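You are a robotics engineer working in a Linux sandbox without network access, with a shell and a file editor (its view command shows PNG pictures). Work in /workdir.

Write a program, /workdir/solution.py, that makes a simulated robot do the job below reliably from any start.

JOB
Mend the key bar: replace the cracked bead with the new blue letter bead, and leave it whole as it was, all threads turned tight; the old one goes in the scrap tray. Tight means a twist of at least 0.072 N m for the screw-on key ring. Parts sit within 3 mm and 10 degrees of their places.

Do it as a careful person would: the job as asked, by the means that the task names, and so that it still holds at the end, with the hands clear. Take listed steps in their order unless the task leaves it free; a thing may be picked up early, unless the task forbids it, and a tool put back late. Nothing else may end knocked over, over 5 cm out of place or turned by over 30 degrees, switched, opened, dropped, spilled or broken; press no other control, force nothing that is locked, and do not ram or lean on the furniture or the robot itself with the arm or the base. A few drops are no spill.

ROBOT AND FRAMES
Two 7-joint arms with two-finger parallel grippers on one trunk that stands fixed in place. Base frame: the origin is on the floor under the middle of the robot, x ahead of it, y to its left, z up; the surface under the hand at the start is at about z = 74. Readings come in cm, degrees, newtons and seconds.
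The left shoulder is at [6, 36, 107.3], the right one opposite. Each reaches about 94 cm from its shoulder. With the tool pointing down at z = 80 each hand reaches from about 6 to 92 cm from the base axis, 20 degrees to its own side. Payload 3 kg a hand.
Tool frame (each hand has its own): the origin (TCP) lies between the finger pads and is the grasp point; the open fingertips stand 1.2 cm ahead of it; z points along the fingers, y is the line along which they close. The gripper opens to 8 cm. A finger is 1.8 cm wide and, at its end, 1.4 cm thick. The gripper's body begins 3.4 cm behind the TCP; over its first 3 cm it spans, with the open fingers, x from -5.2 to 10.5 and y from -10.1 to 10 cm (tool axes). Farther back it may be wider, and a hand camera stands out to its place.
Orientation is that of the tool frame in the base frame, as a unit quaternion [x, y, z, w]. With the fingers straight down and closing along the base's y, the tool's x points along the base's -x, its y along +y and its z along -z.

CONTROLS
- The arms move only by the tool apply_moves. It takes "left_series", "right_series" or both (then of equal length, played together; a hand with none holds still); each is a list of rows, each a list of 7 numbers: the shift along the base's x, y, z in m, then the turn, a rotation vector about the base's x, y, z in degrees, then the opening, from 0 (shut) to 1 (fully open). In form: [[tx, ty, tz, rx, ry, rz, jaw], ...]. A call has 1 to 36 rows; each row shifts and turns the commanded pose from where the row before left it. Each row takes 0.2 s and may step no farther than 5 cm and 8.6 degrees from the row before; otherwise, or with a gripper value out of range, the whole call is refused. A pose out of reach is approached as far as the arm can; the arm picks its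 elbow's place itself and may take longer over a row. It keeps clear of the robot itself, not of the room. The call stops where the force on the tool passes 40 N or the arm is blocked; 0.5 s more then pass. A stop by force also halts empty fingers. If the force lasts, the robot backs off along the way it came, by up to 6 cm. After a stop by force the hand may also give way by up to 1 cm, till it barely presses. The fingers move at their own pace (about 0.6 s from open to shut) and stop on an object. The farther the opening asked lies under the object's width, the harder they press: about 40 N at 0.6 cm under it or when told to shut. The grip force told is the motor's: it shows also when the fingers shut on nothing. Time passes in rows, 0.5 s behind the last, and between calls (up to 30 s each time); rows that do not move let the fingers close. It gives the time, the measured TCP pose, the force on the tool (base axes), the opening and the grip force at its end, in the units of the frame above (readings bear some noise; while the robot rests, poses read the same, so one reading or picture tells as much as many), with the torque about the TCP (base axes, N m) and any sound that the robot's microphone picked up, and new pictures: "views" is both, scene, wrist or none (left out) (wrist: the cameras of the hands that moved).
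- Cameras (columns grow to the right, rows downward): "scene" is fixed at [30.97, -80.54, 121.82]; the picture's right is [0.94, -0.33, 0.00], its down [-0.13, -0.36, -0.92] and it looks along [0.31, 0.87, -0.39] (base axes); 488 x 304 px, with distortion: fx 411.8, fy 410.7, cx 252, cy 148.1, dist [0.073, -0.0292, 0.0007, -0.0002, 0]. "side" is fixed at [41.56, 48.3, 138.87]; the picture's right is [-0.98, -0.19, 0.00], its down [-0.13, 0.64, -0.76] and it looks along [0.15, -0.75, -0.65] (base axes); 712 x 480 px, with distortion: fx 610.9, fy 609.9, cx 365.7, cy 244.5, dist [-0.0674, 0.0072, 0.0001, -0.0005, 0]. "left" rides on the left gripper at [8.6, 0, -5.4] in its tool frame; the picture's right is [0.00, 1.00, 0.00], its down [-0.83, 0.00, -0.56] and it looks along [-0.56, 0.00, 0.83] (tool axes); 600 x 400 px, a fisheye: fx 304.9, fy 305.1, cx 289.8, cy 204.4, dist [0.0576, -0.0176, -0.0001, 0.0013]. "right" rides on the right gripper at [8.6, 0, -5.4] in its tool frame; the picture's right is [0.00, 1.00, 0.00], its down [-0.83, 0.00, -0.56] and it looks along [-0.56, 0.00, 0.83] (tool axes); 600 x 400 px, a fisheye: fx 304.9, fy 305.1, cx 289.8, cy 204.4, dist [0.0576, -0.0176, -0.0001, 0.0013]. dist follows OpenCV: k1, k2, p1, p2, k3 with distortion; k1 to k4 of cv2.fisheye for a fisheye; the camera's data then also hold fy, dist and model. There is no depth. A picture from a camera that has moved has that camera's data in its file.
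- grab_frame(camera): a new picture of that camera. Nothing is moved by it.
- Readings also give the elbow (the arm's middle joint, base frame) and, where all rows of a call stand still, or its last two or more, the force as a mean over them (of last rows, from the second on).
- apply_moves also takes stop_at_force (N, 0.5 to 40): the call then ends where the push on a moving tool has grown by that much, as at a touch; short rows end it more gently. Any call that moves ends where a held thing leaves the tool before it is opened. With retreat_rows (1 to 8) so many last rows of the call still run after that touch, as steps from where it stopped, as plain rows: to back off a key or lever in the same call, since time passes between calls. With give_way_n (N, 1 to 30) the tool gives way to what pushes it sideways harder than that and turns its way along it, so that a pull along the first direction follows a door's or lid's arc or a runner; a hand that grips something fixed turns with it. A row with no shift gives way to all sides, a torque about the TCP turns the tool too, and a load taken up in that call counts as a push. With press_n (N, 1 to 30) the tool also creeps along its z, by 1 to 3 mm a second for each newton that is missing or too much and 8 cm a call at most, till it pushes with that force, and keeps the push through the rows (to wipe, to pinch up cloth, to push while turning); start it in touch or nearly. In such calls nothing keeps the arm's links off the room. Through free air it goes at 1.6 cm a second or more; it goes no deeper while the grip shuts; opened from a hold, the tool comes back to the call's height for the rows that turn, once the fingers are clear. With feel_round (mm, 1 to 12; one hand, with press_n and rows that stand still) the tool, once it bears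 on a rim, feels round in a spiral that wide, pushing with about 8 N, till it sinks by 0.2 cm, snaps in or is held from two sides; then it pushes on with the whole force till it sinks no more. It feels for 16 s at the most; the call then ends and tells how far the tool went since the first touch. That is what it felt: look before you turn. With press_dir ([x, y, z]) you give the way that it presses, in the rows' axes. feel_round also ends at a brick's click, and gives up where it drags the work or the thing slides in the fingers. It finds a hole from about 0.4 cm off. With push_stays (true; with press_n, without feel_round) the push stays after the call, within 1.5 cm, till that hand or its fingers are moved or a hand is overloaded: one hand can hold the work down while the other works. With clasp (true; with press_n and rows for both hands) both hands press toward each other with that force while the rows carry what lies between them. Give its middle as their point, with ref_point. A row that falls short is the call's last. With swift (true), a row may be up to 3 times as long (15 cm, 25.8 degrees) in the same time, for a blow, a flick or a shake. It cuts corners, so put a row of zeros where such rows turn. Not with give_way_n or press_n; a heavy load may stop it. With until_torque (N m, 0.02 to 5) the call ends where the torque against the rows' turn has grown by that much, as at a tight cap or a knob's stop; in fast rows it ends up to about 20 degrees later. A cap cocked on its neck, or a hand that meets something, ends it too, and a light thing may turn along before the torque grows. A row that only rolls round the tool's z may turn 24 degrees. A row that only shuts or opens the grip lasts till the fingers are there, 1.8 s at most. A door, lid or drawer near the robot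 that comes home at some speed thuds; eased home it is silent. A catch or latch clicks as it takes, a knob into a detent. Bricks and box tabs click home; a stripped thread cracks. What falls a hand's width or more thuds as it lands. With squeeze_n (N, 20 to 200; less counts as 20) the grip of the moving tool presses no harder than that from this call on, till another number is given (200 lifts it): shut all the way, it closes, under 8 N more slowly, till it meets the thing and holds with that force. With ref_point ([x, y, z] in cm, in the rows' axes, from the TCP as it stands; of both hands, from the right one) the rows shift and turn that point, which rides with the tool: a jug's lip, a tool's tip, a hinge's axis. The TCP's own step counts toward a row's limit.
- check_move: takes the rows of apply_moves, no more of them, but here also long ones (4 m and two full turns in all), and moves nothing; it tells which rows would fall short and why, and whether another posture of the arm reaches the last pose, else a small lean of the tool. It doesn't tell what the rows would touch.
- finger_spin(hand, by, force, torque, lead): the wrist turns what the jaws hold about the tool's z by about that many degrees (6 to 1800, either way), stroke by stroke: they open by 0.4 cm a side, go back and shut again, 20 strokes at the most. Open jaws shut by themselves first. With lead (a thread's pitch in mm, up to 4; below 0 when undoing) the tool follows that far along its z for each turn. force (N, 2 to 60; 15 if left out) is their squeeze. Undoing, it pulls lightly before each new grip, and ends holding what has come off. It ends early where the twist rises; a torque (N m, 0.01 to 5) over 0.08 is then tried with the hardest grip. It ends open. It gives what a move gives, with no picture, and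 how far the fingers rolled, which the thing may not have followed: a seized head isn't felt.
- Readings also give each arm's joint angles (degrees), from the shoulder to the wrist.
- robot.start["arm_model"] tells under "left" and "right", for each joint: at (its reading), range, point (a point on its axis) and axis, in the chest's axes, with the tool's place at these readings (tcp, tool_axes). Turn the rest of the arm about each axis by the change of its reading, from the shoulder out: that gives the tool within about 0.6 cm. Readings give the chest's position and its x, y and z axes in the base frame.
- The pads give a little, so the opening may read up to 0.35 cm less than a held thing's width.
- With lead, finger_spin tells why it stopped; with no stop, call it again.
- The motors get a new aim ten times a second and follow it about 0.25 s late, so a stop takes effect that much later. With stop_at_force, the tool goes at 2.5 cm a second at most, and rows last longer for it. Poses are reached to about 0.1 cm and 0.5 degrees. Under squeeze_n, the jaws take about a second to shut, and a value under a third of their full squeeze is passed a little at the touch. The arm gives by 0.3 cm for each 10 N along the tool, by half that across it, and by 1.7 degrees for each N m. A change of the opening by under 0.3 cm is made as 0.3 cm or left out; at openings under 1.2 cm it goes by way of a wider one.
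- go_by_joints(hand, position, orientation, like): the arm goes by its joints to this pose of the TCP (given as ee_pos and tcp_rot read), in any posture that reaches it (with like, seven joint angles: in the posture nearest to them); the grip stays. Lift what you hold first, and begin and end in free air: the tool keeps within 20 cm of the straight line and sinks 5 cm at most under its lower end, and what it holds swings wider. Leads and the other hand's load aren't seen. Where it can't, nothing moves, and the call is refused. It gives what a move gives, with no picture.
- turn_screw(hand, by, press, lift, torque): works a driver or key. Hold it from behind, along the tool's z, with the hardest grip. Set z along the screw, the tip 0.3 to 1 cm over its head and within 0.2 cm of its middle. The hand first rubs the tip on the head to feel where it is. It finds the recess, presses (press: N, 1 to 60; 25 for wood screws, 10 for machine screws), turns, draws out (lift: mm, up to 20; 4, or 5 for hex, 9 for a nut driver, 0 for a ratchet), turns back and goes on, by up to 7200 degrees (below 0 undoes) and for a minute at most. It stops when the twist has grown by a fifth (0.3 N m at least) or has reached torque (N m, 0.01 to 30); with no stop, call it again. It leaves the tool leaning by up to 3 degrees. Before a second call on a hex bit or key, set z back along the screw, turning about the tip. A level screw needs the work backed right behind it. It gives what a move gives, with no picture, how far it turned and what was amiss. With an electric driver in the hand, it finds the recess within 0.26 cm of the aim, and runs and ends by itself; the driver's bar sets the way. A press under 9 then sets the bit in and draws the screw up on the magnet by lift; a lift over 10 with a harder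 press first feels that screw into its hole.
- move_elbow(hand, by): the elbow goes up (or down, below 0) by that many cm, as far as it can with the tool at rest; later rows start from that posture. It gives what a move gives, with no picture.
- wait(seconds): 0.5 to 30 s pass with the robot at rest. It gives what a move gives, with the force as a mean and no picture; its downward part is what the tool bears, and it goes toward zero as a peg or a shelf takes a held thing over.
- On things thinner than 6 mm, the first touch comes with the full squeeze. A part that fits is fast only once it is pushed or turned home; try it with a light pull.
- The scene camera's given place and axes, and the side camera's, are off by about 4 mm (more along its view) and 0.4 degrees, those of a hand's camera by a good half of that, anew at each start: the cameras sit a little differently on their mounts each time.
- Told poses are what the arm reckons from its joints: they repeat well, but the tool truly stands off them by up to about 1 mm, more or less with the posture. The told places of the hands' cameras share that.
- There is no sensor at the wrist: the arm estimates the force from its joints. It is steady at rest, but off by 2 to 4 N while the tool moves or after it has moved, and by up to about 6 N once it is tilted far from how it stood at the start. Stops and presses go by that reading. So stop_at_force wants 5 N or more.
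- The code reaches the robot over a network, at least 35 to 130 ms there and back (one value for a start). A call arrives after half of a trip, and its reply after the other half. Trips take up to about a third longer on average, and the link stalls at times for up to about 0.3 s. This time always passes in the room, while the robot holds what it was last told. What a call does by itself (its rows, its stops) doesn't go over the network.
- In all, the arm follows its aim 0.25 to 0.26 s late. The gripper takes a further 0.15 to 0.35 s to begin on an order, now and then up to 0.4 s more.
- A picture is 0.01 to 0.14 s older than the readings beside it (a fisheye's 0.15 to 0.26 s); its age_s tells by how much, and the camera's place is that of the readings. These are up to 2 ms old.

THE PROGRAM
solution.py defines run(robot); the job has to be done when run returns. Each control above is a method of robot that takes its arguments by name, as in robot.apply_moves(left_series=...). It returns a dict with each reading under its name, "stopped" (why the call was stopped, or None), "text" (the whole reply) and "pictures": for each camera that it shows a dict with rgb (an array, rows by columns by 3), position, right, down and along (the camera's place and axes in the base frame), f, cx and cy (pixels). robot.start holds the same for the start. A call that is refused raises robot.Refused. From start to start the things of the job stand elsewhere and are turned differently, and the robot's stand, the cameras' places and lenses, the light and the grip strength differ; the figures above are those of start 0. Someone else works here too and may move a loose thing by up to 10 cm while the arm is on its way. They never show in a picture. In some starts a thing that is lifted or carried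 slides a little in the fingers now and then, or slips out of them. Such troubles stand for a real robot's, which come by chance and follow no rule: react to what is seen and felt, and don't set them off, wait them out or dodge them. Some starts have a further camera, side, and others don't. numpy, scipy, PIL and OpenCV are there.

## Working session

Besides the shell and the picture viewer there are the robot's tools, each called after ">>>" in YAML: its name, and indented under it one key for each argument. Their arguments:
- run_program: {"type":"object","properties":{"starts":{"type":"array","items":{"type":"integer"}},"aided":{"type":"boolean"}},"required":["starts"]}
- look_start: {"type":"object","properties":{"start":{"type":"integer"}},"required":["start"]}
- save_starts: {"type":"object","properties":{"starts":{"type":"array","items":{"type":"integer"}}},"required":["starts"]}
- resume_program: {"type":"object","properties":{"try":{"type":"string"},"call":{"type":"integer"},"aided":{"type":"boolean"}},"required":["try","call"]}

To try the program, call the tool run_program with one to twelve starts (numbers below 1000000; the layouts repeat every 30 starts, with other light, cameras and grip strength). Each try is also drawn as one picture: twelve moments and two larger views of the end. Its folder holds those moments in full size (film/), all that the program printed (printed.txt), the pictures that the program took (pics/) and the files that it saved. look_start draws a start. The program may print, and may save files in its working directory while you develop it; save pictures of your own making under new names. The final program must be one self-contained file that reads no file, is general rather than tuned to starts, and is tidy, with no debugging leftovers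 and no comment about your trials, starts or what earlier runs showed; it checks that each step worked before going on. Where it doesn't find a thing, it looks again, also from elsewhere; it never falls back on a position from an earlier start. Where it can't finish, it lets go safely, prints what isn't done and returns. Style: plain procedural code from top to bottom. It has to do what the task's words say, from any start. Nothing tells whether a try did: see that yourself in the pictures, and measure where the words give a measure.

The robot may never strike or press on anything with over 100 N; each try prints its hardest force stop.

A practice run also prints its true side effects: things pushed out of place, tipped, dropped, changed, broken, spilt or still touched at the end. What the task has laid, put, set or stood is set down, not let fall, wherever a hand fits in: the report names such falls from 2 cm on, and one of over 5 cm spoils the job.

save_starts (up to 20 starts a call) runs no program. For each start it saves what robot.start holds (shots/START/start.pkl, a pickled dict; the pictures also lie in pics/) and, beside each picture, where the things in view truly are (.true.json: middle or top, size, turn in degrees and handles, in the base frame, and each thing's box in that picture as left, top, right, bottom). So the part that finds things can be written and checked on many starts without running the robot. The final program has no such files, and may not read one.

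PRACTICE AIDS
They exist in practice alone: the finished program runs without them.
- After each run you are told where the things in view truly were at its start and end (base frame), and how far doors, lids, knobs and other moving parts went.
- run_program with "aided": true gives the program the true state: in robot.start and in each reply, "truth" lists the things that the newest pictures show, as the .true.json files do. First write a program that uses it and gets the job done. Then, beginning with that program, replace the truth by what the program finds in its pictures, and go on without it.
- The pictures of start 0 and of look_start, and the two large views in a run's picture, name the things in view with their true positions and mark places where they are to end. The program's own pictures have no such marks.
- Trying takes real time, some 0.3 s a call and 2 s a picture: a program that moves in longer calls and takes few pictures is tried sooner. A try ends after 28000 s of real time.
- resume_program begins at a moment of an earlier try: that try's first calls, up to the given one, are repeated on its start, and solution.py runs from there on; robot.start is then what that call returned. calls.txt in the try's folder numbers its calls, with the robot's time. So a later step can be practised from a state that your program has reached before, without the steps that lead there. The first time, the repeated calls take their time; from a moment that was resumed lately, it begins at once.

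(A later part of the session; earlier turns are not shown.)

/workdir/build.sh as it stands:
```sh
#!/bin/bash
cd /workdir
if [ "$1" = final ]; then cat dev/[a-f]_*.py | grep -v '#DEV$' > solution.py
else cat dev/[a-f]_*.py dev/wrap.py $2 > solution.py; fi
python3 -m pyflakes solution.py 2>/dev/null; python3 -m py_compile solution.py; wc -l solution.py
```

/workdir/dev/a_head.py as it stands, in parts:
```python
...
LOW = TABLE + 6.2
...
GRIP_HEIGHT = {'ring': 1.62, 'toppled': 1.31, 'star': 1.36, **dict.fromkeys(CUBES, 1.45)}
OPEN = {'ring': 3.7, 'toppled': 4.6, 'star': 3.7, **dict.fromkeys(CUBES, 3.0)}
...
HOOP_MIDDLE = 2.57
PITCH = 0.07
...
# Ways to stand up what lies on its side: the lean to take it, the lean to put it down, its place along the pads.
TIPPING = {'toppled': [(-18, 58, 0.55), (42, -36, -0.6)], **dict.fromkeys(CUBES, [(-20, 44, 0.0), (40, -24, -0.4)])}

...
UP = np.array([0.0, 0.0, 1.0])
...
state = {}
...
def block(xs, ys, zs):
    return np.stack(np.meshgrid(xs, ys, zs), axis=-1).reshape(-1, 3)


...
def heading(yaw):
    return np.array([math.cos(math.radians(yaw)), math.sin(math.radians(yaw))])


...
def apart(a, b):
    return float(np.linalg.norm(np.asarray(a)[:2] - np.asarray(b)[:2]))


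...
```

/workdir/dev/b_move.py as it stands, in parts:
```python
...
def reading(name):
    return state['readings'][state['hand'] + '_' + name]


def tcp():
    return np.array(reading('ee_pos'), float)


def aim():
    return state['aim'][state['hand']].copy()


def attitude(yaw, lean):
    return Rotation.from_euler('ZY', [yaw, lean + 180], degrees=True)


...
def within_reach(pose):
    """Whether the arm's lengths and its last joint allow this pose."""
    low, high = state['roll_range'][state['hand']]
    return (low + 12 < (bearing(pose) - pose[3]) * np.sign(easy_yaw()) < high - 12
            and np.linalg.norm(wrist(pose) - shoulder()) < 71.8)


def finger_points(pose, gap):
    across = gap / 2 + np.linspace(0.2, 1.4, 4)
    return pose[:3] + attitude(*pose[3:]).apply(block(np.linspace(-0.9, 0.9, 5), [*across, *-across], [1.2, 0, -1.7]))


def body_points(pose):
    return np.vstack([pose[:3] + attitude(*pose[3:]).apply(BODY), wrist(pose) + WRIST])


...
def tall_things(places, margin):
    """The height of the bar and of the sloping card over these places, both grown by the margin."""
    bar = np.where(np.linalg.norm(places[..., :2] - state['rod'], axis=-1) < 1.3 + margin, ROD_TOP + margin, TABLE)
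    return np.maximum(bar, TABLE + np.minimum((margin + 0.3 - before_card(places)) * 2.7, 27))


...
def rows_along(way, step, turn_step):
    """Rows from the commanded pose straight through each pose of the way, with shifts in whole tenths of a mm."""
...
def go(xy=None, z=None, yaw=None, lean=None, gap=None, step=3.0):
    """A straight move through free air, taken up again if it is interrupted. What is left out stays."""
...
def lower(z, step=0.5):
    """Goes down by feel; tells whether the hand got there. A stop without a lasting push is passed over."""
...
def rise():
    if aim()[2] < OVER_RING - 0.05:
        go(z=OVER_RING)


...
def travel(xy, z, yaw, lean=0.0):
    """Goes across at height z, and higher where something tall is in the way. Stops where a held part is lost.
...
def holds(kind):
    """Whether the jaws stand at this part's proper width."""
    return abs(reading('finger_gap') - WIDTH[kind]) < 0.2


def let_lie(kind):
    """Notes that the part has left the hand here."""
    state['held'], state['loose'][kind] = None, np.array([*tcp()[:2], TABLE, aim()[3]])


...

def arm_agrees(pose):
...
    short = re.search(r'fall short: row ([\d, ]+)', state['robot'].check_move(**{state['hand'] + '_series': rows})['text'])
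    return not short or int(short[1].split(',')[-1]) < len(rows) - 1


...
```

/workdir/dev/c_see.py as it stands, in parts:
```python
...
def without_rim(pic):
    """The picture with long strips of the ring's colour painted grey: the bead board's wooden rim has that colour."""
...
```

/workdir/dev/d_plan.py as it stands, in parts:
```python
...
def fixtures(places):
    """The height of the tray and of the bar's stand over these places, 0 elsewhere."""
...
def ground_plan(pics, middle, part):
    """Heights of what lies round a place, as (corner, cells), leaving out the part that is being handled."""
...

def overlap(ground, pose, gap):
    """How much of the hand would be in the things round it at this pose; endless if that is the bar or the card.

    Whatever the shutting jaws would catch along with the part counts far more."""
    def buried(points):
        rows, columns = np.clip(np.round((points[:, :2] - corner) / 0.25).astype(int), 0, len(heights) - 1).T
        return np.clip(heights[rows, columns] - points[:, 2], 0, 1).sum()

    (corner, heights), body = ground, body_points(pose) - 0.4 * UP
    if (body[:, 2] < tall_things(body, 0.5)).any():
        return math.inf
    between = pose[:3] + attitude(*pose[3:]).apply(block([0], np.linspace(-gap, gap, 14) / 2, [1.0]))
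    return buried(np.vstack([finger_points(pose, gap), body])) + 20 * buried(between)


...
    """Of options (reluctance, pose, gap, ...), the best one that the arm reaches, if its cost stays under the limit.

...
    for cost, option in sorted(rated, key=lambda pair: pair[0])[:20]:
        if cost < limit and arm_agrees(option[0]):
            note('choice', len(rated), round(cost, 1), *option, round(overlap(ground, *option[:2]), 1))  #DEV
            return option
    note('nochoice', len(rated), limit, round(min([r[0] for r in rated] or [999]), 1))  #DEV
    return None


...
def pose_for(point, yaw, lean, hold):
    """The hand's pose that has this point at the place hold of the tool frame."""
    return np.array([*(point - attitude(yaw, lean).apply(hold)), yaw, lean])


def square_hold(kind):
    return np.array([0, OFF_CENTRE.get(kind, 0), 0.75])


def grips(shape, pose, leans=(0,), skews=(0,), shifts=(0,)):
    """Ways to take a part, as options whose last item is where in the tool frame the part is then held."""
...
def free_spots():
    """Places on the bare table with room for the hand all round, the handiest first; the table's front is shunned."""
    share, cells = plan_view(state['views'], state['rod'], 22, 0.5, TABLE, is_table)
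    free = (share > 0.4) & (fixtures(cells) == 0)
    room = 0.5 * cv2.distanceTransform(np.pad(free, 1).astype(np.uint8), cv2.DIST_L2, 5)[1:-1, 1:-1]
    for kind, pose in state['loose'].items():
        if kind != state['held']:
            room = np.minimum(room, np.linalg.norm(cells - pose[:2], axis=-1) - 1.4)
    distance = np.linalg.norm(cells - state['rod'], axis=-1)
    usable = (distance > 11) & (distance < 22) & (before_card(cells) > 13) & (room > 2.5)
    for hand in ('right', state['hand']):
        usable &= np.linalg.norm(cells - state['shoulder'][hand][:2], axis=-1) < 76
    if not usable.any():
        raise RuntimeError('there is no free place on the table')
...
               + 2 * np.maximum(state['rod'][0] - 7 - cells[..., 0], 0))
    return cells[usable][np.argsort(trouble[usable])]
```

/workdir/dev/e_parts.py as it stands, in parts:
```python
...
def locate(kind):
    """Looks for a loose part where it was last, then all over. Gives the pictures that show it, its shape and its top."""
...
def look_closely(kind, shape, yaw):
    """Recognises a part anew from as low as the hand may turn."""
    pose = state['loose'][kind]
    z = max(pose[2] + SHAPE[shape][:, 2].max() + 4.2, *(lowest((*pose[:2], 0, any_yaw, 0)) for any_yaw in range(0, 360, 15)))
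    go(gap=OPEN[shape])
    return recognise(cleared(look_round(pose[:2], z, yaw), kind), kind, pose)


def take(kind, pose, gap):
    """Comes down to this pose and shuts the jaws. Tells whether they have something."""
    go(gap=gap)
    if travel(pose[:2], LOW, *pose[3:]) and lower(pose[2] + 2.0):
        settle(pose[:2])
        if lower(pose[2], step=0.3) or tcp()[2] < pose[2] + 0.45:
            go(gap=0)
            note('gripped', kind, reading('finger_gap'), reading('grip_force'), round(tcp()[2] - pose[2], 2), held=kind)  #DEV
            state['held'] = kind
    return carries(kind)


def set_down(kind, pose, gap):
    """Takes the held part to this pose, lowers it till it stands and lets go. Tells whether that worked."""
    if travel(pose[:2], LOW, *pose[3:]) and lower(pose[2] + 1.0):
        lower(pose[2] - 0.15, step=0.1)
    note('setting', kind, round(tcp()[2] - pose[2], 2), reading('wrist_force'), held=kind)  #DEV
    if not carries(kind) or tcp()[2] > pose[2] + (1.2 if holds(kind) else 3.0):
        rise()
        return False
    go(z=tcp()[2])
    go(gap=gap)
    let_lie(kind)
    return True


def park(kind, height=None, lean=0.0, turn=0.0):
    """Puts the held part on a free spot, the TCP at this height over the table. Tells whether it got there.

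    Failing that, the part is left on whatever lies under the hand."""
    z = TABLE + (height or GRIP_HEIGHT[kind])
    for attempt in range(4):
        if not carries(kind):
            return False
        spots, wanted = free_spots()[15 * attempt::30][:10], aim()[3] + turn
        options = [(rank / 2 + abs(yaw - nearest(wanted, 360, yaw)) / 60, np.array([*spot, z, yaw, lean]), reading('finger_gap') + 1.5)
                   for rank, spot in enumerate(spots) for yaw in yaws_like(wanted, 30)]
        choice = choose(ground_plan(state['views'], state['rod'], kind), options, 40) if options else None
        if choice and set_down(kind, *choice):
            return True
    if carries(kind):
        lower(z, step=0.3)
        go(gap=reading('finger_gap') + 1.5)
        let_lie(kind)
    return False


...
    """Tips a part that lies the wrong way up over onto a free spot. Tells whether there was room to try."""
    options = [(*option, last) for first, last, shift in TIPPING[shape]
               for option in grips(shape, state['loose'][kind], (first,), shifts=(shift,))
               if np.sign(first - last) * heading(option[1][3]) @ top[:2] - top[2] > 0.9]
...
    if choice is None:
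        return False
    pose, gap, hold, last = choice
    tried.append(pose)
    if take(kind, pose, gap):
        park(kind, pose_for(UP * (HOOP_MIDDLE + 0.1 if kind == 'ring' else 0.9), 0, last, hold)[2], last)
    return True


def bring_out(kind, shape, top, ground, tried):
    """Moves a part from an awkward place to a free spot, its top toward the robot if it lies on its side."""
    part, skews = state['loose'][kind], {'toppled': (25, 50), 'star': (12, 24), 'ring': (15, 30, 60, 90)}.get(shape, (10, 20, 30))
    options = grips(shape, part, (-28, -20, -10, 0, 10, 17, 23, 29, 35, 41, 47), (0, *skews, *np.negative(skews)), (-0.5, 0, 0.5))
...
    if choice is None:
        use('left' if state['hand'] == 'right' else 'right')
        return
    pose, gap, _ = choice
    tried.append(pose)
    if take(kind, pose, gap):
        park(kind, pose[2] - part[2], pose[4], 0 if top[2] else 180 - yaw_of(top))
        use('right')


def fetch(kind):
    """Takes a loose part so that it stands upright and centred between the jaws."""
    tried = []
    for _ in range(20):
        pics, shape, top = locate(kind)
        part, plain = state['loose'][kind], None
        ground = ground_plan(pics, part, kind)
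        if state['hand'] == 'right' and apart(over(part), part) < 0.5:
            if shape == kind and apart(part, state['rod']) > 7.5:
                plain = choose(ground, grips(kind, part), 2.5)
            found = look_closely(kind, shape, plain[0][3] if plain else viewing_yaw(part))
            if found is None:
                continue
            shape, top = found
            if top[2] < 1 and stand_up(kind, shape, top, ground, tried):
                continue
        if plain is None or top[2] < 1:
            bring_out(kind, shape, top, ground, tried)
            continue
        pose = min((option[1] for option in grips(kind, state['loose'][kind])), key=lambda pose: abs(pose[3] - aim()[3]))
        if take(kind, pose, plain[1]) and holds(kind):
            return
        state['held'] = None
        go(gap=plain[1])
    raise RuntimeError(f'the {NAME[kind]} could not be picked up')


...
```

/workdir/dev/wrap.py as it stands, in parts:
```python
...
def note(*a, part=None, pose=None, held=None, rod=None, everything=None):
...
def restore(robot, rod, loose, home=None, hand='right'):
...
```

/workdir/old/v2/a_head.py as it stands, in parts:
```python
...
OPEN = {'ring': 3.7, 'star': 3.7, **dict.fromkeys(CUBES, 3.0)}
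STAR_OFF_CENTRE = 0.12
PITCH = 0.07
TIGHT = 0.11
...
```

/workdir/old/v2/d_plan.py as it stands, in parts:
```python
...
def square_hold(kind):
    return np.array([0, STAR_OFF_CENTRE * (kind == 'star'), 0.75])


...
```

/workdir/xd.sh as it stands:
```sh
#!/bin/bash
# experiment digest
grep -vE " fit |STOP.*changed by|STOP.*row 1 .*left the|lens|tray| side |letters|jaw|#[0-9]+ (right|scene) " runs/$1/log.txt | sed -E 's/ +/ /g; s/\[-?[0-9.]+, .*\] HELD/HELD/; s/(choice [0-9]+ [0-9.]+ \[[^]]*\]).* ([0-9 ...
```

```bash
cd /workdir
python3 - <<'EOF'
p='dev/a_head.py'; s=open(p).read()
s=s.replace("STAR_OFF_CENTRE = 0.12\n","OFF_CENTRE = {'star': 0.12, 'toppled': 0.45}\n")
s=s.replace("'toppled': 4.2,","'toppled': 4.6,")
s=s.replace("TIPPING = {'toppled': [(-28, 58, 0.55), (48, -38, -0.6)],","TIPPING = {'toppled': [(-18, 58, 0.55), (42, -36, -0.6)],")
open(p,'w').write(s)
p='dev/d_plan.py'; s=open(p).read()
s=s.replace("STAR_OFF_CENTRE * (kind == 'star')","OFF_CENTRE.get(kind, 0)")
s=s.replace("""    trouble = (np.maximum(distance - 13.2, 5 * (13.2 - distance)) - 8 * np.minimum(room, 4.5)
""","""    wanted = 13.2 if holds(state['held']) else 15.5
    trouble = (np.maximum(distance - wanted, 5 * (wanted - distance)) - 8 * np.minimum(room, 4.5)
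""")
s=s.replace('''def choose(ground, options, limit):
    """Of options (reluctance, pose, gap, ...), the best one that the arm reaches, if its cost stays under the limit."""
    rated = [(option[0] + 2 * overlap(ground, *option[1:3]), option[1:]) for option in options if within_reach(option[1])]
''','''def choose(ground, options, limit, tried=()):
    """Of options (reluctance, pose, gap, ...), the best one that the arm reaches, if its cost stays under the limit.

    Poses like those that were tried before cost more."""
    rated = [(reluctance + 2 * overlap(ground, *option[:2])
              + 3 * sum(apart(option[0], old) < 1 and apart(option[0][3:], old[3:]) < 15 for old in tried), option)
             for reluctance, *option in options if within_reach(option[0])]
''')
open(p,'w').write(s)
p='dev/e_parts.py'; s=open(p).read()
s=s.replace("def stand_up(kind, shape, top, ground):","def stand_up(kind, shape, top, ground, tried):")
s=s.replace('''    choice = choose(ground, options, 6)
    if choice is None:
        return False
    pose, gap, hold, last = choice
''','''    choice = choose(ground, options, 7, tried)
    if choice is None:
        return False
    pose, gap, hold, last = choice
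    tried.append(pose)
''')
s=s.replace('''    options = [(option[0] + 3 * sum(apart(option[1], old) < 1 and apart(option[1][3:], old[3:]) < 15 for old in tried), *option[1:])
               for option in options]
    choice = choose(ground, options, 12 if 'left' not in state['lens'] and part[1] > -15 and apart(part, state['rod']) > 8 else 60)
''','''    left_may_be_better = 'left' not in state['lens'] and part[1] > -15 and apart(part, state['rod']) > 8
    choice = choose(ground, options, 12 if left_may_be_better else 60, tried)
''')
s=s.replace("stand_up(kind, shape, top, ground):\n                continue","stand_up(kind, shape, top, ground, tried):\n                continue")
s=s.replace("    for _ in range(12):\n        pics, shape","    for _ in range(20):\n        pics, shape")
open(p,'w').write(s)
p='dev/b_move.py'; s=open(p).read()
s=s.replace('''def arm_agrees(pose):
    rows = rows_along([pose], 10.0, 30.0)
''','''def arm_agrees(pose):
    """Whether the robot itself says that it can come down to this pose."""
    rows = rows_along([pose + (0, 0, 6, 0, 0), pose], 10.0, 30.0)
''')
s=s.replace("int(short[1].split(',')[-1]) < len(rows)","int(short[1].split(',')[-1]) < len(rows) - 1")
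open(p,'w').write(s)
EOF
grep -n "STAR_OFF" dev/[a-f]_*.py; cat > dev/x_top.py <<'EOF'
def DEVRUN(robot):
    restore(robot, (68.5,-6.5), dict(ring=(66.6,2.2)))
    pics, shape, top = locate('ring'); bring_out('ring', shape, top, ground_plan(pics, state['loose']['ring'], 'ring'), [])
    for off, lean in ((.45,-18),(.45,0),(.45,-18),(.6,-18),(.45,0),(.45,-18),(.6,0),(.45,-18),(.3,-18),(.45,0)):
        OFF_CENTRE['toppled'] = off
        pics, shape, top = locate('ring')
        if shape != 'toppled': break
        ground = ground_plan(pics, state['loose']['ring'], 'ring')
        if lean:
            look_closely('ring', shape, 90)
        part = state['loose']['ring']
        c = choose(ground, [o for o in grips(shape, part, (lean,), shifts=(.55 * (lean < 0),)) if lean == 0 or -heading(o[1][3]) @ top[:2] > .9], 30)
        note('===', off, lean)
        if c is None: bring_out('ring', shape, top, ground, []); continue
        take('ring', c[0], c[1]); go(gap=4.6); let_lie('ring')
EOF
./build.sh dev dev/x_top.py
```

```text
1408 solution.py
```

>>> resume_program:
  try: "015_start16"
  call: 117
  aided: true

```text
start 16: the program ran to its end; ended at 460 s after 249 calls; force stops 0; side effects: none; picture: runs/030_start16/film.png
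truly, at the start (base frame, cm): bead bar middle [68.5, -6.5, 81.0], turned -90.0 degrees; flower bead middle [68.5, -6.5, 77.6], turned -90.0 degrees; letter bead middle [68.5, -6.5, 78.8], turned -90.0 degrees; letter bead middle [68.5, -6.5, 80.2], turned -90.0 degrees; letter bead middle [68.5, -6.5, 81.6], turned -90.0 degrees; letter bead middle [73.7, -4.0, 74.7], turned 67.0 degrees; letter bead middle [68.5, -6.5, 84.4], turned -90.0 degrees; star bead middle [68.6, -6.5, 85.5], turned -90.0 degrees; screw-on key ring middle [68.5, -6.6, 88.0], turned -90.0 degrees; cracked bead middle [68.5, -6.5, 83.0], turned -90.0 degrees; scrap tray top [66.5, 13.5, 74.4], turned -90.0 degrees; spare bead middle [65.5, -28.8, 75.6], turned -86.0 degrees; scrap tray middle [66.5, 13.5, 75.1], turned -90.0 degrees; spare bead middle [65.5, -19.6, 75.6], turned -89.0 degrees; felt bead board middle [65.5, -26.5, 74.5], turned -90.0 degrees; capsule cup middle [55.5, -44.0, 75.3], turned -90.0 degrees
truly, at the end (base frame, cm): bead bar middle [68.5, -6.5, 81.0], turned -86.0 degrees; flower bead middle [68.5, -6.5, 77.6], turned -87.0 degrees; letter bead middle [68.5, -6.5, 78.8], turned -87.0 degrees; letter bead middle [68.5, -6.5, 80.2], turned -87.0 degrees; letter bead middle [68.5, -6.5, 81.6], turned -87.0 degrees; letter bead middle [73.7, -4.0, 74.7], turned 67.0 degrees; letter bead middle [68.5, -6.5, 84.4], turned -87.0 degrees; star bead middle [68.6, -6.5, 85.5], turned -86.0 degrees; screw-on key ring middle [61.2, 5.5, 74.6], turned -10.0 degrees; cracked bead middle [68.5, -6.5, 83.0], turned -87.0 degrees; scrap tray top [66.5, 13.6, 74.4], turned -90.0 degrees; scrap tray middle [66.5, 13.6, 75.1], turned -90.0 degrees; spare bead middle [65.5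, -19.6, 75.6], turned -89.0 degrees; felt bead board middle [65.5, -26.5, 74.5], turned -90.0 degrees; spare bead middle [65.5, -28.8, 75.6], turned -86.0 degrees; leaflet middle [96.6, -3.4, 87.3], turned -75.0 degrees
```

```bash
cd /workdir && N=130 ./xd.sh 030_start16
```

```text
#18 choice 464 2.6 [ 67.15 2.19 75.6 108.09 29. ] 0.0|#26 gripped ring 0.36 0.06  yaw-69.0 tilt78|#27 choice 100 0.0 [59. 5.5 75.6 0. 29. ] 0.0|#32 setting ring 0.08  yaw-178.0 tilt78|#48 choice 2 2.4 [ 58.82 6.99 75.53 -0.61 -18. ] 0.0
=== 0.45 -18|#60 gripped ring 2.57 -0.03  yaw-84.0 tilt98|#68 choice 4 0.9 [58.67 6.61 75.31 8. 0. ] 0.0
=== 0.45 0|#78 gripped ring 2.53 -0.01  yaw-77.0 tilt97|#92 choice 2 2.4 [ 59.12 6.34 75.53 15.42 -18. ] 0.0
=== 0.45 -18|#104 gripped ring 2.57 -0.04  yaw-67.0 tilt97|#118 choice 2 2.4 [ 59.31 5.93 75.53 23.13 -18. ] 0.0
=== 0.6 -18|#124 gripped ring 2.57 0.03  yaw-58.0 tilt98|#132 choice 4 0.9 [59.32 5.58 75.31 34.14 0. ] 0.0
=== 0.45 0|#142 gripped ring 2.53 0.04  yaw-50.0 tilt96|#156 choice 2 2.4 [ 59.83 5.54 75.53 39.29 -18. ] 0.0
=== 0.45 -18|#164 gripped ring 2.57 0.01  yaw-42.0 tilt99|#172 choice 4 0.9 [60.12 5. 75.31 49.63 0. ] 0.0
=== 0.6 0|#180 gripped ring 2.58 0.05  yaw-31.0 tilt100|#194 choice 2 2.4 [ 60.62 5.09 75.53 61.21 -18. ] 0.0
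=== 0.45 -18|#206 gripped ring 2.57 0.04  yaw-23.0 tilt98|#220 choice 2 2.4 [ 60.83 5.02 75.53 69.8 -18. ] 0.0
=== 0.3 -18|#232 gripped ring 2.53 0.0  yaw-17.0 tilt97|#240 choice 2 0.9 [61.16 4.71 75.31 75. 0. ] 0.0
=== 0.45 0|#246 gripped ring 2.52 -0.05  yaw-10.0 tilt97|#247 END
```

```bash
cd /workdir && python3 - <<'EOF'
p='dev/e_parts.py'; s=open(p).read()
s=s.replace('''    go(gap=gap)
    let_lie(kind)
''','''    go(gap=gap)
    if not abs(pose[4]) < 30: note('released', kind, held=kind)  #DEV
    let_lie(kind)
''')
open(p,'w').write(s)
EOF
cat > dev/x_top.py <<'EOF'
def DEVRUN(robot):
    restore(robot, (68.5,-6.5), dict(ring=(66.6,2.2)))
    TIPPING['toppled'] = [(-28, 60, .55)]
    for n in range(5):
        fetch('ring'); note('=== HAVE', held='ring')
        travel((57.5, 3), LOW, 170, 45); lower(75.6); go(gap=5); let_lie('ring'); rise(); note('=== FELL', held='ring')
EOF
./build.sh dev dev/x_top.py
```

```text
1400 solution.py
```

>>> resume_program:
  try: "015_start16"
  call: 117
  aided: true

```text
start 16: the program ran to its end; ended at 1136 s after 706 calls; force stops 1, the hardest at 40 N; side effects: none; picture: runs/031_start16/film.png
truly, at the start (base frame, cm): bead bar middle [68.5, -6.5, 81.0], turned -90.0 degrees; flower bead middle [68.5, -6.5, 77.6], turned -90.0 degrees; letter bead middle [68.5, -6.5, 78.8], turned -90.0 degrees; letter bead middle [68.5, -6.5, 80.2], turned -90.0 degrees; letter bead middle [68.5, -6.5, 81.6], turned -90.0 degrees; letter bead middle [73.7, -4.0, 74.7], turned 67.0 degrees; letter bead middle [68.5, -6.5, 84.4], turned -90.0 degrees; star bead middle [68.6, -6.5, 85.5], turned -90.0 degrees; screw-on key ring middle [68.5, -6.6, 88.0], turned -90.0 degrees; cracked bead middle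 [68.5, -6.5, 83.0], turned -90.0 degrees; scrap tray top [66.5, 13.5, 74.4], turned -90.0 degrees; spare bead middle [65.5, -28.8, 75.6], turned -86.0 degrees; scrap tray middle [66.5, 13.5, 75.1], turned -90.0 degrees; spare bead middle [65.5, -19.6, 75.6], turned -89.0 degrees; felt bead board middle [65.5, -26.5, 74.5], turned -90.0 degrees; capsule cup middle [55.5, -44.0, 75.3], turned -90.0 degrees
truly, at the end (base frame, cm): bead bar middle [68.5, -6.5, 81.0], turned -86.0 degrees; flower bead middle [68.5, -6.5, 77.6], turned -87.0 degrees; letter bead middle [68.5, -6.5, 78.8], turned -87.0 degrees; letter bead middle [68.5, -6.5, 80.2], turned -87.0 degrees; letter bead middle [68.5, -6.5, 81.6], turned -87.0 degrees; letter bead middle [73.7, -4.0, 74.7], turned 67.0 degrees; letter bead middle [68.5, -6.5, 84.4], turned -87.0 degrees; star bead middle [68.6, -6.5, 85.5], turned -86.0 degrees; screw-on key ring middle [59.7, 5.4, 74.6], turned 83.0 degrees; cracked bead middle [68.5, -6.5, 83.0], turned -87.0 degrees; scrap tray top [66.6, 13.6, 74.4], turned -89.0 degrees; scrap tray middle [66.6, 13.6, 75.1], turned -89.0 degrees; spare bead middle [65.5, -19.6, 75.6], turned -89.0 degrees; felt bead board middle [65.5, -26.5, 74.5], turned -90.0 degrees; spare bead middle [65.5, -28.8, 75.6], turned -86.0 degrees; leaflet middle [96.6, -3.4, 87.3], turned -75.0 degrees
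Traceback (most recent call last):
  File "solution.py", line 1387, in run
    try: (DEVRUN if 'DEVRUN' in globals() else _run)(Wrap(robot))
         ~~~~~~~~~~~~~~~~~~~~~~~~~~~~~~~~~~~~~~~~~~~^^^^^^^^^^^^^
  File "solution.py", line 1399, in DEVRUN
    fetch('ring'); note('=== HAVE', held='ring')
    ~~~~~^^^^^^^^
  File "solution.py", line 948, in fetch
    raise RuntimeError(f'the {NAME[kind]} could not be picked up')
RuntimeError: the key ring could not be picked up
```

```bash
cd /workdir && N=130 ./xd.sh 031_start16
```

```text
#23 nochoice 2 7 inf|#24 choice 464 2.8 [ 67.3 1.68 75.6 106.87 29. ] 0.0|#32 gripped ring 2.55 0.0  yaw-154.0 tilt99|#33 choice 87 0.0 [59. 5.5 75.6 0. 29. ] 0.0|#34 STOP stopped in row 3 (right hand): the held thing left the tool; the comma [66.73, 1.9, 80.48] |#36 LOST ring [66.75 1.9 80.48]  yaw-159.0 tilt98|#37 setting ring 4.88  yaw-159.0 tilt98|#50 nochoice 2 7 inf|#51 choice 460 5.0 [ 67.44 0.47 75.45 -71.53 -10. ] 2.0|#57 gripped ring 0.37 -0.02  yaw100.0 tilt67|#58 choice 100 0.0 [ 59. 5.5 75.45 180. -10. ] 0.0|#63 setting ring -0.01  yaw-6.0 tilt67|#79 choice 2 2.8 [ 59.42 3.35 75.59 1.77 -28. ] 0.0|#85 gripped ring 0.37 0.34  yaw2.0 tilt119|#85 nochoice 58 40 inf|#85 nochoice 66 40 inf|#85 nochoice 62 40 inf|#85 nochoice 69 40 inf|#101 choice 2 2.8 [ 60.53 4.63 75.59 8.87 -28. ] 0.0|#111 gripped ring 0.37 0.09  yaw7.0 tilt75|#111 nochoice 58 40 inf|#111 nochoice 68 40 inf|#111 nochoice 63 40 inf|#111 nochoice 72 40 inf|#126 nochoice 2 7 16.2|#127 choice 598 0.0 [ 60.31 6.63 75.31 178.3 0. ] 0.0|#133 gripped ring 2.52 0.03  yaw84.0 tilt98|#134 choice 100 0.0 [ 59. 5.5 75.31 180. 0. ] 0.0|#135 STOP stopped in row 3 (right hand): the held thing left the tool; the comma [59.0, 5.46, 80.18]|#137 LOST ring [59. 5.46 80.18]  yaw14.0 tilt0|#138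 setting ring 4.87  yaw14.0 tilt0|#145 choice 4 0.0 [ 59.78 7.55 75.62 193.35 0. ] 0.0|#158 gripped ring 1.43 0.0  yaw14.0 tilt0
=== HAVE  yaw14.0 tilt0
=== FELL  yaw71.0 tilt98|#178 nochoice 2 7 71.3|#179 choice 578 0.5 [ 55.12 5.62 75.31 158.49 0. ] 0.0|#185 gripped ring 2.48 -0.02  yaw62.0 tilt98|#186 choice 100 0.0 [ 59. 5.5 75.31 180. 0. ] 0.0|#190 setting ring -0.04  yaw83.0 tilt99|#204 nochoice 2 7 52.0|#205 choice 612 0.0 [ 59.72 5.85 75.31 172.07 0. ] 0.0|#213 gripped ring 2.53 0.01  yaw76.0 tilt98|#214 choice 100 0.0 [ 59. 5.5 75.31 180. 0. ] 0.0|#218 setting ring -0.01  yaw84.0 tilt99|#233 choice 2 4.8 [ 59.19 4.99 75.59 -7.71 -28. ] 1.0|#239 gripped ring 0.32 -0.04  yaw-6.0 tilt66|#239 nochoice 66 40 inf|#239 nochoice 71 40 inf|#239 nochoice 69 40 inf|#239 nochoice 75 40 inf|#255 choice 2 2.8 [ 58.88 6.7 75.59 4.83 -28. ] 0.0|#263 gripped ring 0.37 -0.01  yaw-176.0 tilt77|#263 nochoice 58 40 inf|#263 nochoice 68 40 inf|#263 nochoice 62 40 inf|#263 nochoice 71 40 inf|#278 nochoice 2 7 59.8|#279 choice 598 0.0 [ 58.75 8.82 75.31 174.51 0. ] 0.0|#285 gripped ring 2.57 -0.01  yaw-104.0 tilt99|#286 choice 100 0.0 [ 59. 5.5 75.31 180. 0. ] 0.0|#290 setting ring -0.05  yaw-98.0 tilt99|#304 nochoice 2 7 9.8|#305 choice 620 0.5 [ 58.59 6.03 75.31 170.04 0. ] 0.0|#311 gripped ring 2.53 -0.02  yaw-109.0 tilt98|#312 choice 100 0.0 [ 59. 5.5 75.31 180. 0. ] 0.0|#316 setting ring -0.05  yaw-99.0 tilt98|#330 nochoice 2 7 57.0|#331 choice 614 0.8 [ 59.36 5.97 75.52 170.01 17. ] 0.0|#336 STOP stopped in row 1 (right hand): the force on the tool passed its limit [59.33, 5.87, 75.46]|#338 gripped ring 0.0 0.13  yaw-154.0 tilt98|#339 LOST ring [59.39 6.02 75.65]  yaw-154.0 tilt98|#353 choice 2 2.8 [ 61.74 4.63 75.59 -61.34 -28. ] 0.0|#363 gripped ring 0.36 0.59  yaw-104.0 tilt80|#363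 nochoice 61 40 inf|#363 nochoice 65 40 inf|#363 nochoice 65 40 inf|#363 nochoice 68 40 inf|#379 choice 2 2.8 [ 60.17 3.18 75.59 -47.94 -28. ] 0.0|#391 gripped ring 0.37 0.17  yaw-49.0 tilt76|#391 nochoice 59 40 inf|#391 nochoice 67 40 inf|#391 nochoice 63 40 inf|#391 nochoice 72 40 inf|#406 nochoice 2 7 inf|#407 choice 582 2.5 [ 66.13 0.72 75.31 143.36 0. ] 0.0|#413 gripped ring 2.53 0.13  yaw-107.0 tilt100|#414 choice 100 0.0 [ 59. 5.5 75.31 -25. 0. ] 0.0|#418 setting ring 0.1  yaw84.0 tilt101|#432 nochoice 2 7 9.2|#433 choice 620 1.4 [57.91 5.32 75.31 -8.15 0. ] 0.0|#441 gripped ring 0.37 0.17  yaw-9.0 tilt76|#442 choice 100 0.0 [59. 5.5 75.31 -0. 0. ] 0.0|#446 setting ring 0.14  yaw1.0 tilt77|#461 nochoice 2 7 62.8|#462 choice 600 0.0 [ 59.76 7.4 75.31 173.62 0. ] 0.0|#472 gripped ring 2.57 0.14  yaw76.0 tilt95|#473 choice 100 0.0 [ 59. 5.5 75.31 180. 0. ] 0.0|#477 setting ring 0.05  yaw83.0 tilt97|#491 nochoice 2 7 13.8|#492 choice 620 0.9 [58.95 5.08 75.31 -9.39 0. ] 0.0|#500 gripped ring 0.37 0.21  yaw-13.0 tilt76|#501 choice 100 0.0 [59. 5.5 75.31 0. 0. ] 0.0|#506 setting ring 0.18  yaw1.0 tilt76|#520 nochoice 2 7 60.8|#521 choice 608 0.8 [ 59.01 7.6 75.52 171.83 17. ] 0.0|#529 gripped ring 0.32 0.5  yaw-144.0 tilt91|#530 choice 96 0.0 [ 59. 5.5 75.52 180. 17. ] 0.0|#535 setting ring 0.51  yaw-143.0 tilt91|#543 nochoice 4 2.5 21.4|#550 nochoice 2 7 22.2|#551 choice 540 1.9 [ 60.58 4.35 75.31 164.61 0. ] 0.0|#559 gripped ring 0.32 0.02  yaw-17.0 tilt61|#560 choice 100 0.0 [ 59. 5.5 75.31 155. 0. ] 0.0|#564 setting ring 0.0  yaw-27.0 tilt61|#580 choice 2 2.8 [ 57.91 3.98 75.59 -18.17 -28. ] 0.0|#588 gripped ring 0.68 0.53  yaw-108.0 tilt90|#588 nochoice 59 40 inf|#588 nochoice 67 40 inf|#588 nochoice 63 40 inf|#588 nochoice 72 40 inf|#602 nochoice 2 7 71.8|#603 choice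 566 0.5 [ 58.52 5.94 75.31 154.98 0. ] 0.0|#611 gripped ring 2.48 -0.05  yaw59.0 tilt97|#612 choice 100 0.0 [ 59. 5.5 75.31 180. 0. ] 0.0|#617 setting ring -0.05  yaw84.0 tilt97|#631 nochoice 2 7 9.8|#632 choice 612 1.0 [ 60.03 5.85 75.55 172.46 -20. ] 0.0|#642 gripped ring 2.53 -0.03  yaw78.0 tilt96|#643 choice 96 0.0 [ 59. 5.5 75.55 180. -20. ] 0.0
```

```bash
cd /workdir && sed -i "s/OFF_CENTRE = {'star': 0.12, 'toppled': 0.45}/STAR_OFF_CENTRE = 0.12/; s/'toppled': 4.6,/'toppled': 4.2,/" dev/a_head.py && sed -i "s/OFF_CENTRE.get(kind, 0)/STAR_OFF_CENTRE * (kind == 'star')/" dev/d_plan.py && cat > dev/x_top.py <<'EOF'
def DEVRUN(robot):
    restore(robot, (68.5,-6.5), dict(ring=(66.6,2.2)))
    pics, shape, top = locate('ring'); bring_out('ring', shape, top, ground_plan(pics, state['loose']['ring'], 'ring'), [])
    for h in (0, .15, .3, .45, .15, .3, .45, 0, .15, .3, .45, .3):
        pics, shape, top = locate('ring')
        if shape != 'toppled': break
        ground = ground_plan(pics, state['loose']['ring'], 'ring')
        shape, top = look_closely('ring', shape, 90)
        part = state['loose']['ring']
        c = choose(ground, [o for o in grips(shape, part, (-18,), shifts=(.55,)) if -heading(o[1][3]) @ top[:2] > .9], 40)
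        note('===', h)
        if c is None: bring_out('ring', shape, top, ground, []); continue
        take('ring', c[0] + (0, 0, h, 0, 0), c[1]); go(gap=4.2); let_lie('ring')
EOF
./build.sh dev dev/x_top.py
```

```text
1407 solution.py
```

>>> resume_program:
  try: "015_start16"
  call: 117
  aided: true

```text
start 16: the program ran to its end; ended at 387 s after 181 calls; force stops 0; side effects: none; picture: runs/032_start16/film.png
truly, at the start (base frame, cm): bead bar middle [68.5, -6.5, 81.0], turned -90.0 degrees; flower bead middle [68.5, -6.5, 77.6], turned -90.0 degrees; letter bead middle [68.5, -6.5, 78.8], turned -90.0 degrees; letter bead middle [68.5, -6.5, 80.2], turned -90.0 degrees; letter bead middle [68.5, -6.5, 81.6], turned -90.0 degrees; letter bead middle [73.7, -4.0, 74.7], turned 67.0 degrees; letter bead middle [68.5, -6.5, 84.4], turned -90.0 degrees; star bead middle [68.6, -6.5, 85.5], turned -90.0 degrees; screw-on key ring middle [68.5, -6.6, 88.0], turned -90.0 degrees; cracked bead middle [68.5, -6.5, 83.0], turned -90.0 degrees; scrap tray top [66.5, 13.5, 74.4], turned -90.0 degrees; spare bead middle [65.5, -28.8, 75.6], turned -86.0 degrees; scrap tray middle [66.5, 13.5, 75.1], turned -90.0 degrees; spare bead middle [65.5, -19.6, 75.6], turned -89.0 degrees; felt bead board middle [65.5, -26.5, 74.5], turned -90.0 degrees; capsule cup middle [55.5, -44.0, 75.3], turned -90.0 degrees
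truly, at the end (base frame, cm): bead bar middle [68.5, -6.5, 81.0], turned -86.0 degrees; flower bead middle [68.5, -6.5, 77.6], turned -87.0 degrees; letter bead middle [68.5, -6.5, 78.8], turned -87.0 degrees; letter bead middle [68.5, -6.5, 80.2], turned -87.0 degrees; letter bead middle [68.5, -6.5, 81.6], turned -87.0 degrees; letter bead middle [73.7, -4.0, 74.7], turned 67.0 degrees; letter bead middle [68.5, -6.5, 84.4], turned -87.0 degrees; star bead middle [68.6, -6.5, 85.5], turned -86.0 degrees; screw-on key ring middle [61.1, 5.7, 76.0], turned 179.0 degrees; cracked bead middle [68.5, -6.5, 83.0], turned -87.0 degrees; scrap tray top [66.5, 13.6, 74.4], turned -90.0 degrees; scrap tray middle [66.5, 13.6, 75.1], turned -90.0 degrees; spare bead middle [65.5, -19.6, 75.6], turned -89.0 degrees; felt bead board middle [65.5, -26.5, 74.5], turned -90.0 degrees; spare bead middle [65.5, -28.8, 75.6], turned -86.0 degrees; leaflet middle [96.6, -3.4, 87.3], turned -75.0 degrees
```

```bash
cd /workdir && grep -E "===|gripped|Trace|nochoice" runs/032_start16/log.txt | sed -E 's/ +/ /g; s/^[0-9]+ #[0-9]+//' | paste -sd' ' | sed 's/===/\n/g' | cut -c1-150
```

```text
 gripped ring 1.36 26.4 -0.04 HELD [-0.14 0.08 -2.26] yaw-132.0 tilt72  nochoice 2 40 82.4  
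 0  gripped ring 0.32 26.0 -0.04 HELD [ 0.37 -0.14 -1.97] yaw153.0 tilt76  
 0.15  gripped ring 1.38 25.8 0.14 HELD [ 0.15 0.21 -2.62] yaw67.0 tilt109  
 0.3  gripped ring 0.59 25.8 0.29 HELD [ 0.46 -0.53 -2.72] yaw99.0 tilt90  
 0.45  gripped ring 0.58 26.3 0.02 HELD [ 0.37 0.92 -2.7 ] yaw80.0 tilt94  nochoice 2 40 42.4  
 0.15  gripped ring 0.37 25.8 0.05 HELD [ 0.94 -0.17 -1.86] yaw165.0 tilt43
```

```bash
cd /workdir && python3 - <<'EOF'
p='dev/d_plan.py'; s=open(p).read()
a=s.index('def overlap'); b=s.index('def choose')
s=s[:a]+'''def overlap(ground, pose, gap):
    """How much of the hand would be in the things round it at this pose; endless if that is the bar or the card.

    A wall that the shutting jaws would catch along with the part counts far more."""
    (corner, heights), body = ground, body_points(pose) - 0.4 * UP
    if (body[:, 2] < tall_things(body, 0.5)).any():
        return math.inf
    points = np.vstack([finger_points(pose, gap), body])
    rows, columns = np.clip(np.round((points[:, :2] - corner) / 0.25).astype(int), 0, len(heights) - 1).T
    between = pose[:3] + attitude(*pose[3:]).apply(block([0], np.linspace(-gap, gap, 20) / 2, [1.0]))
    return np.clip(heights[rows, columns] - points[:, 2], 0, 1).sum() + 20 * np.clip(fixtures(between) - between[:, 2], 0, 1).sum()


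'''+s[b:]
open(p,'w').write(s)
p='dev/a_head.py'; s=open(p).read()
s=s.replace("[(-18, 58, 0.55), (42, -36, -0.6)]","[(-22, 58, 0.55), (44, -36, -0.6)]")
open(p,'w').write(s)
p='dev/e_parts.py'; s=open(p).read()
s=s.replace('''def set_down(kind, pose, gap):
    """Takes the held part to this pose, lowers it till it stands and lets go. Tells whether that worked."""
''','''def set_down(kind, pose, gap, drag=0.0):
    """Takes the held part to this pose, lowers it till it stands and lets go. Tells whether that worked.

    A part that still leans is dragged upright on its foot."""
''')
s=s.replace('''        return False
    go(z=tcp()[2])
''','''        return False
    if drag:
        go(xy=aim()[:2] + drag * heading(pose[3]), z=tcp()[2] - 0.3, step=0.15)
        note('dragged', drag, reading('wrist_force'), held=kind)  #DEV
    go(z=tcp()[2])
''')
s=s.replace("def park(kind, height=None, lean=0.0, turn=0.0):","def park(kind, height=None, lean=0.0, turn=0.0, drag=0.0):")
s=s.replace("if choice and set_down(kind, *choice):\n            return True\n    if carries","if choice and set_down(kind, *choice, drag):\n            return True\n    if carries")
s=s.replace('''        park(kind, pose_for(UP * (HOOP_MIDDLE + 0.1 if kind == 'ring' else 0.9), 0, last, hold)[2], last)
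''','''        height = pose_for(UP * (HOOP_MIDDLE + 0.1 if kind == 'ring' else 0.9), 0, last, hold)[2]
        across_hoop = kind == 'ring' and reading('finger_gap') > 2
        park(kind, height, last, drag=math.copysign(0.85, last) * across_hoop)
''')
open(p,'w').write(s)
EOF
cat > dev/x_top.py <<'EOF'
def DEVRUN(robot):
    restore(robot, (68.5,-6.5), dict(ring=(66.6,2.2)))
    for n in range(6):
        fetch('ring'); note('=== HAVE', held='ring')
        travel((57.5, 3), LOW, 170 - 15 * n, 45); lower(75.6); go(gap=5); let_lie('ring'); rise(); note('=== FELL', held='ring')
EOF
./build.sh dev dev/x_top.py; cat > xs.sh <<'EOF'
#!/bin/bash
# very short experiment digest
python3 - "$1" <<'PY'
import re,sys
o=''
for l in open(f'/workdir/runs/{sys.argv[1]}/log.txt'):
    m=re.match(r'(\d+) #(\d+) (.*)',l)
    if not m: o+=' '+l.strip()[:90] if 'Error' in l else ''; continue
    b=re.sub(' +',' ',m[3]).replace('[ ','['); w=b.split(); t=re.search(r'tilt(\d+)',b); t='t'+t[1] if t else ''
    if w[0]=='===': o+=('\n' if 'HAVE' not in b else ' ')+f'#{m[2]} '+b[4:].split('HELD')[0]+t
    elif w[0]=='nochoice': o+=f' no:{w[3]}'
    elif w[0]=='choice':
        p=[float(x) for x in re.findall(r'-?[\d.]+',b.split('[')[1].split(']')[0])]
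        o+=f' ({p[0]:.0f},{p[1]:.0f},{p[3]:.0f},{p[4]:.0f})'+(f'c{w[2]}' if float(w[2])>3.5 else '')
    elif w[0]=='gripped': o+=f' G{w[2]}{t}'
    elif w[0]=='setting': o+=f' S{w[2]}{t}'
    elif w[0] in('dragged','released'): o+=f' {w[0][0].upper()}{t}'
    elif w[0] in('LOST','SHORT','REFUSED'): o+=' '+w[0]
    elif w[0]=='STOP' and 'limit' in b: o+=' FORCE'
print(o)
PY
EOF
chmod +x xs.sh
```

```text
1404 solution.py
```

>>> resume_program:
  try: "015_start16"
  call: 117
  aided: true

```text
start 16: the program ran to its end; ended at 882 s after 542 calls; force stops 0; side effects: none; picture: runs/033_start16/film.png
truly, at the start (base frame, cm): bead bar middle [68.5, -6.5, 81.0], turned -90.0 degrees; flower bead middle [68.5, -6.5, 77.6], turned -90.0 degrees; letter bead middle [68.5, -6.5, 78.8], turned -90.0 degrees; letter bead middle [68.5, -6.5, 80.2], turned -90.0 degrees; letter bead middle [68.5, -6.5, 81.6], turned -90.0 degrees; letter bead middle [73.7, -4.0, 74.7], turned 67.0 degrees; letter bead middle [68.5, -6.5, 84.4], turned -90.0 degrees; star bead middle [68.6, -6.5, 85.5], turned -90.0 degrees; screw-on key ring middle [68.5, -6.6, 88.0], turned -90.0 degrees; cracked bead middle [68.5, -6.5, 83.0], turned -90.0 degrees; scrap tray top [66.5, 13.5, 74.4], turned -90.0 degrees; spare bead middle [65.5, -28.8, 75.6], turned -86.0 degrees; scrap tray middle [66.5, 13.5, 75.1], turned -90.0 degrees; spare bead middle [65.5, -19.6, 75.6], turned -89.0 degrees; felt bead board middle [65.5, -26.5, 74.5], turned -90.0 degrees; capsule cup middle [55.5, -44.0, 75.3], turned -90.0 degrees
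truly, at the end (base frame, cm): bead bar middle [68.5, -6.5, 81.0], turned -88.0 degrees; flower bead middle [68.5, -6.5, 77.6], turned -88.0 degrees; letter bead middle [68.5, -6.5, 78.8], turned -88.0 degrees; letter bead middle [68.5, -6.5, 80.2], turned -88.0 degrees; letter bead middle [68.5, -6.5, 81.6], turned -88.0 degrees; letter bead middle [73.7, -4.0, 74.7], turned 67.0 degrees; letter bead middle [68.5, -6.5, 84.4], turned -88.0 degrees; star bead middle [68.6, -6.5, 85.5], turned -87.0 degrees; screw-on key ring middle [58.8, 4.7, 74.6], turned -6.0 degrees; cracked bead middle [68.5, -6.5, 83.0], turned -88.0 degrees; scrap tray top [66.5, 13.6, 74.4], turned -90.0 degrees; scrap tray middle [66.5, 13.6, 75.1], turned -90.0 degrees; spare bead middle [65.5, -19.6, 75.6], turned -89.0 degrees; felt bead board middle [65.5, -26.5, 74.5], turned -90.0 degrees; spare bead middle [65.5, -28.8, 75.6], turned -86.0 degrees; leaflet middle [96.6, -3.4, 87.3], turned -75.0 degrees
```

```bash
cd /workdir && ./xs.sh 033_start16
```

```text
 no:inf (67,1,-72,0) G0.32t73 (59,6,180,0) S-0.04t73 (59,4,6,-22) G1.31t75 (60,4,126,58) S0.03t4 Rt0 (61,4,115,0) G1.43t0 #95 HAVE t0
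#100 FELL t99 (56,5,-26,-22) G2.47t98 (58,8,-26,58) LOST S4.5t0 (51,17,85,0) G1.41t0 #153 HAVE t0
#158 FELL t99 (56,6,-33,-22) G2.45t98 (59,6,207,58) S-0.12t98 LOST no:21.1 (64,5,225,0) G2.45t99 (59,6,25,0) S0.46t70 (59,7,17,-22) G0.37t86 (59,6,107,58) S0.78t6 Rt0 (59,6,107,0) G1.41t0 #279 HAVE t0
#284 FELL t99 no:10.6 (57,6,152,0) G2.52t98 (59,6,205,0) S-0.05t98 (59,5,3,-22) G2.47t99 (58,8,-27,58) S0.14t19 Dt99 Rt99 (52,9,175,44)c4.6 G0.36t76 (59,6,175,-36) S-0.02t3 Rt0 (59,6,173,0) G1.43t0 #405 HAVE t0
#411 FELL t99 (58,6,110,44) G2.48t98 (59,6,110,-36) S0.13t18 Dt18 Rt0 (59,5,109,0) G1.43t0 #463 HAVE t0
#468 FELL t98 (58,6,102,44) G0.32t88 (58,12,102,-36) S0.75t8 Rt0 (58,11,103,0) G1.43t0 #535 HAVE t0
#540 FELL t98
```

```bash
cd /workdir
cat > dev/x_top.py <<'EOF'
def DEVRUN(robot):
    restore(robot, (68.5,-6.5), dict(ring=(58.8,4.7)))
    for n in range(12):
        pics, shape, top = locate('ring')
        if shape != 'toppled':
            fetch('ring'); travel((57.5, 3), LOW, 150, 45); lower(75.6); go(gap=5); let_lie('ring'); continue
        ground = ground_plan(pics, state['loose']['ring'], 'ring')
        shape, top = look_closely('ring', shape, 90)
        part = state['loose']['ring']
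        c = choose(ground, [o for f, l, sh in TIPPING['toppled'] for o in grips(shape, part, (f,), shifts=(sh,)) if np.sign(f - l) * heading(o[1][3]) @ top[:2] > .9], 14)
        if c is None: bring_out('ring', shape, top, ground, []); continue
        take('ring', c[0], c[1]); G = []
        if reading('finger_gap') > 2:
            for k in range(3):
                go(gap=3.4); go(gap=0); G.append(reading('finger_gap'))
                if G[-1] < 2: break
            else:
                go(z=aim()[2] + 1.0); G.append('up')
                for k in range(6):
                    state['readings'].update(robot.wait(seconds=3)); G.append(reading('finger_gap'))
                    if G[-1] < 2: break
        note('===', G, held='ring')
        lower(c[0][2], .2); go(gap=4.2); let_lie('ring')
EOF
./build.sh dev dev/x_top.py; tail -3 runs/033_start16/calls.txt
```

```text
1422 solution.py
657 882.0 s grab_frame
658 882.1 s grab_frame
659 882.2 s grab_frame
```

>>> resume_program:
  try: "033_start16"
  call: 217
  aided: true

```text
start 16: the program ran to its end; ended at 751 s after 327 calls; force stops 1, the hardest at 40 N; side effects: none; picture: runs/034_start16/film.png
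truly, at the start (base frame, cm): bead bar middle [68.5, -6.5, 81.0], turned -90.0 degrees; flower bead middle [68.5, -6.5, 77.6], turned -90.0 degrees; letter bead middle [68.5, -6.5, 78.8], turned -90.0 degrees; letter bead middle [68.5, -6.5, 80.2], turned -90.0 degrees; letter bead middle [68.5, -6.5, 81.6], turned -90.0 degrees; letter bead middle [73.7, -4.0, 74.7], turned 67.0 degrees; letter bead middle [68.5, -6.5, 84.4], turned -90.0 degrees; star bead middle [68.6, -6.5, 85.5], turned -90.0 degrees; screw-on key ring middle [68.5, -6.6, 88.0], turned -90.0 degrees; cracked bead middle [68.5, -6.5, 83.0], turned -90.0 degrees; scrap tray top [66.5, 13.5, 74.4], turned -90.0 degrees; spare bead middle [65.5, -28.8, 75.6], turned -86.0 degrees; scrap tray middle [66.5, 13.5, 75.1], turned -90.0 degrees; spare bead middle [65.5, -19.6, 75.6], turned -89.0 degrees; felt bead board middle [65.5, -26.5, 74.5], turned -90.0 degrees; capsule cup middle [55.5, -44.0, 75.3], turned -90.0 degrees
truly, at the end (base frame, cm): bead bar middle [68.5, -6.5, 81.0], turned -86.0 degrees; flower bead middle [68.5, -6.5, 77.6], turned -87.0 degrees; letter bead middle [68.5, -6.5, 78.8], turned -87.0 degrees; letter bead middle [68.5, -6.5, 80.2], turned -87.0 degrees; letter bead middle [68.5, -6.5, 81.6], turned -87.0 degrees; letter bead middle [73.7, -4.0, 74.7], turned 67.0 degrees; letter bead middle [68.5, -6.5, 84.4], turned -87.0 degrees; star bead middle [68.6, -6.5, 85.5], turned -86.0 degrees; screw-on key ring middle [61.0, 10.2, 74.7], turned -118.0 degrees; cracked bead middle [68.5, -6.5, 83.0], turned -87.0 degrees; scrap tray top [67.1, 13.3, 74.4], turned -93.0 degrees; capsule cup middle [55.5, -44.0, 75.3], turned -90.0 degrees; capsule cup middle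 [54.5, -52.5, 75.3], turned -90.0 degrees; spare bead middle [65.5, -28.8, 75.6], turned -86.0 degrees; capsule cup middle [65.0, -44.0, 75.3], turned -90.0 degrees; felt bead board middle [65.5, -26.5, 74.5], turned -90.0 degrees
nexpr>
    if all(follow([goal], step) not in (None, SHORT) for _ in range(3)):
           ~~~~~~^^^^^^^^^^^^^^
  File "solution.py", line 224, in follow
    reply = state['robot'].apply_moves(**{hand + '_series': rows[first:first + 36]}, **options)
  File "solution.py", line 1356, in f
    try: r = getattr(s.r, name)(**k)
             ~~~~~~~~~~~~~~~~~~^^^^^
           ~~~~~~~~~~~~^^
Refused: 1.00125 is not a number from 0 to 1
```

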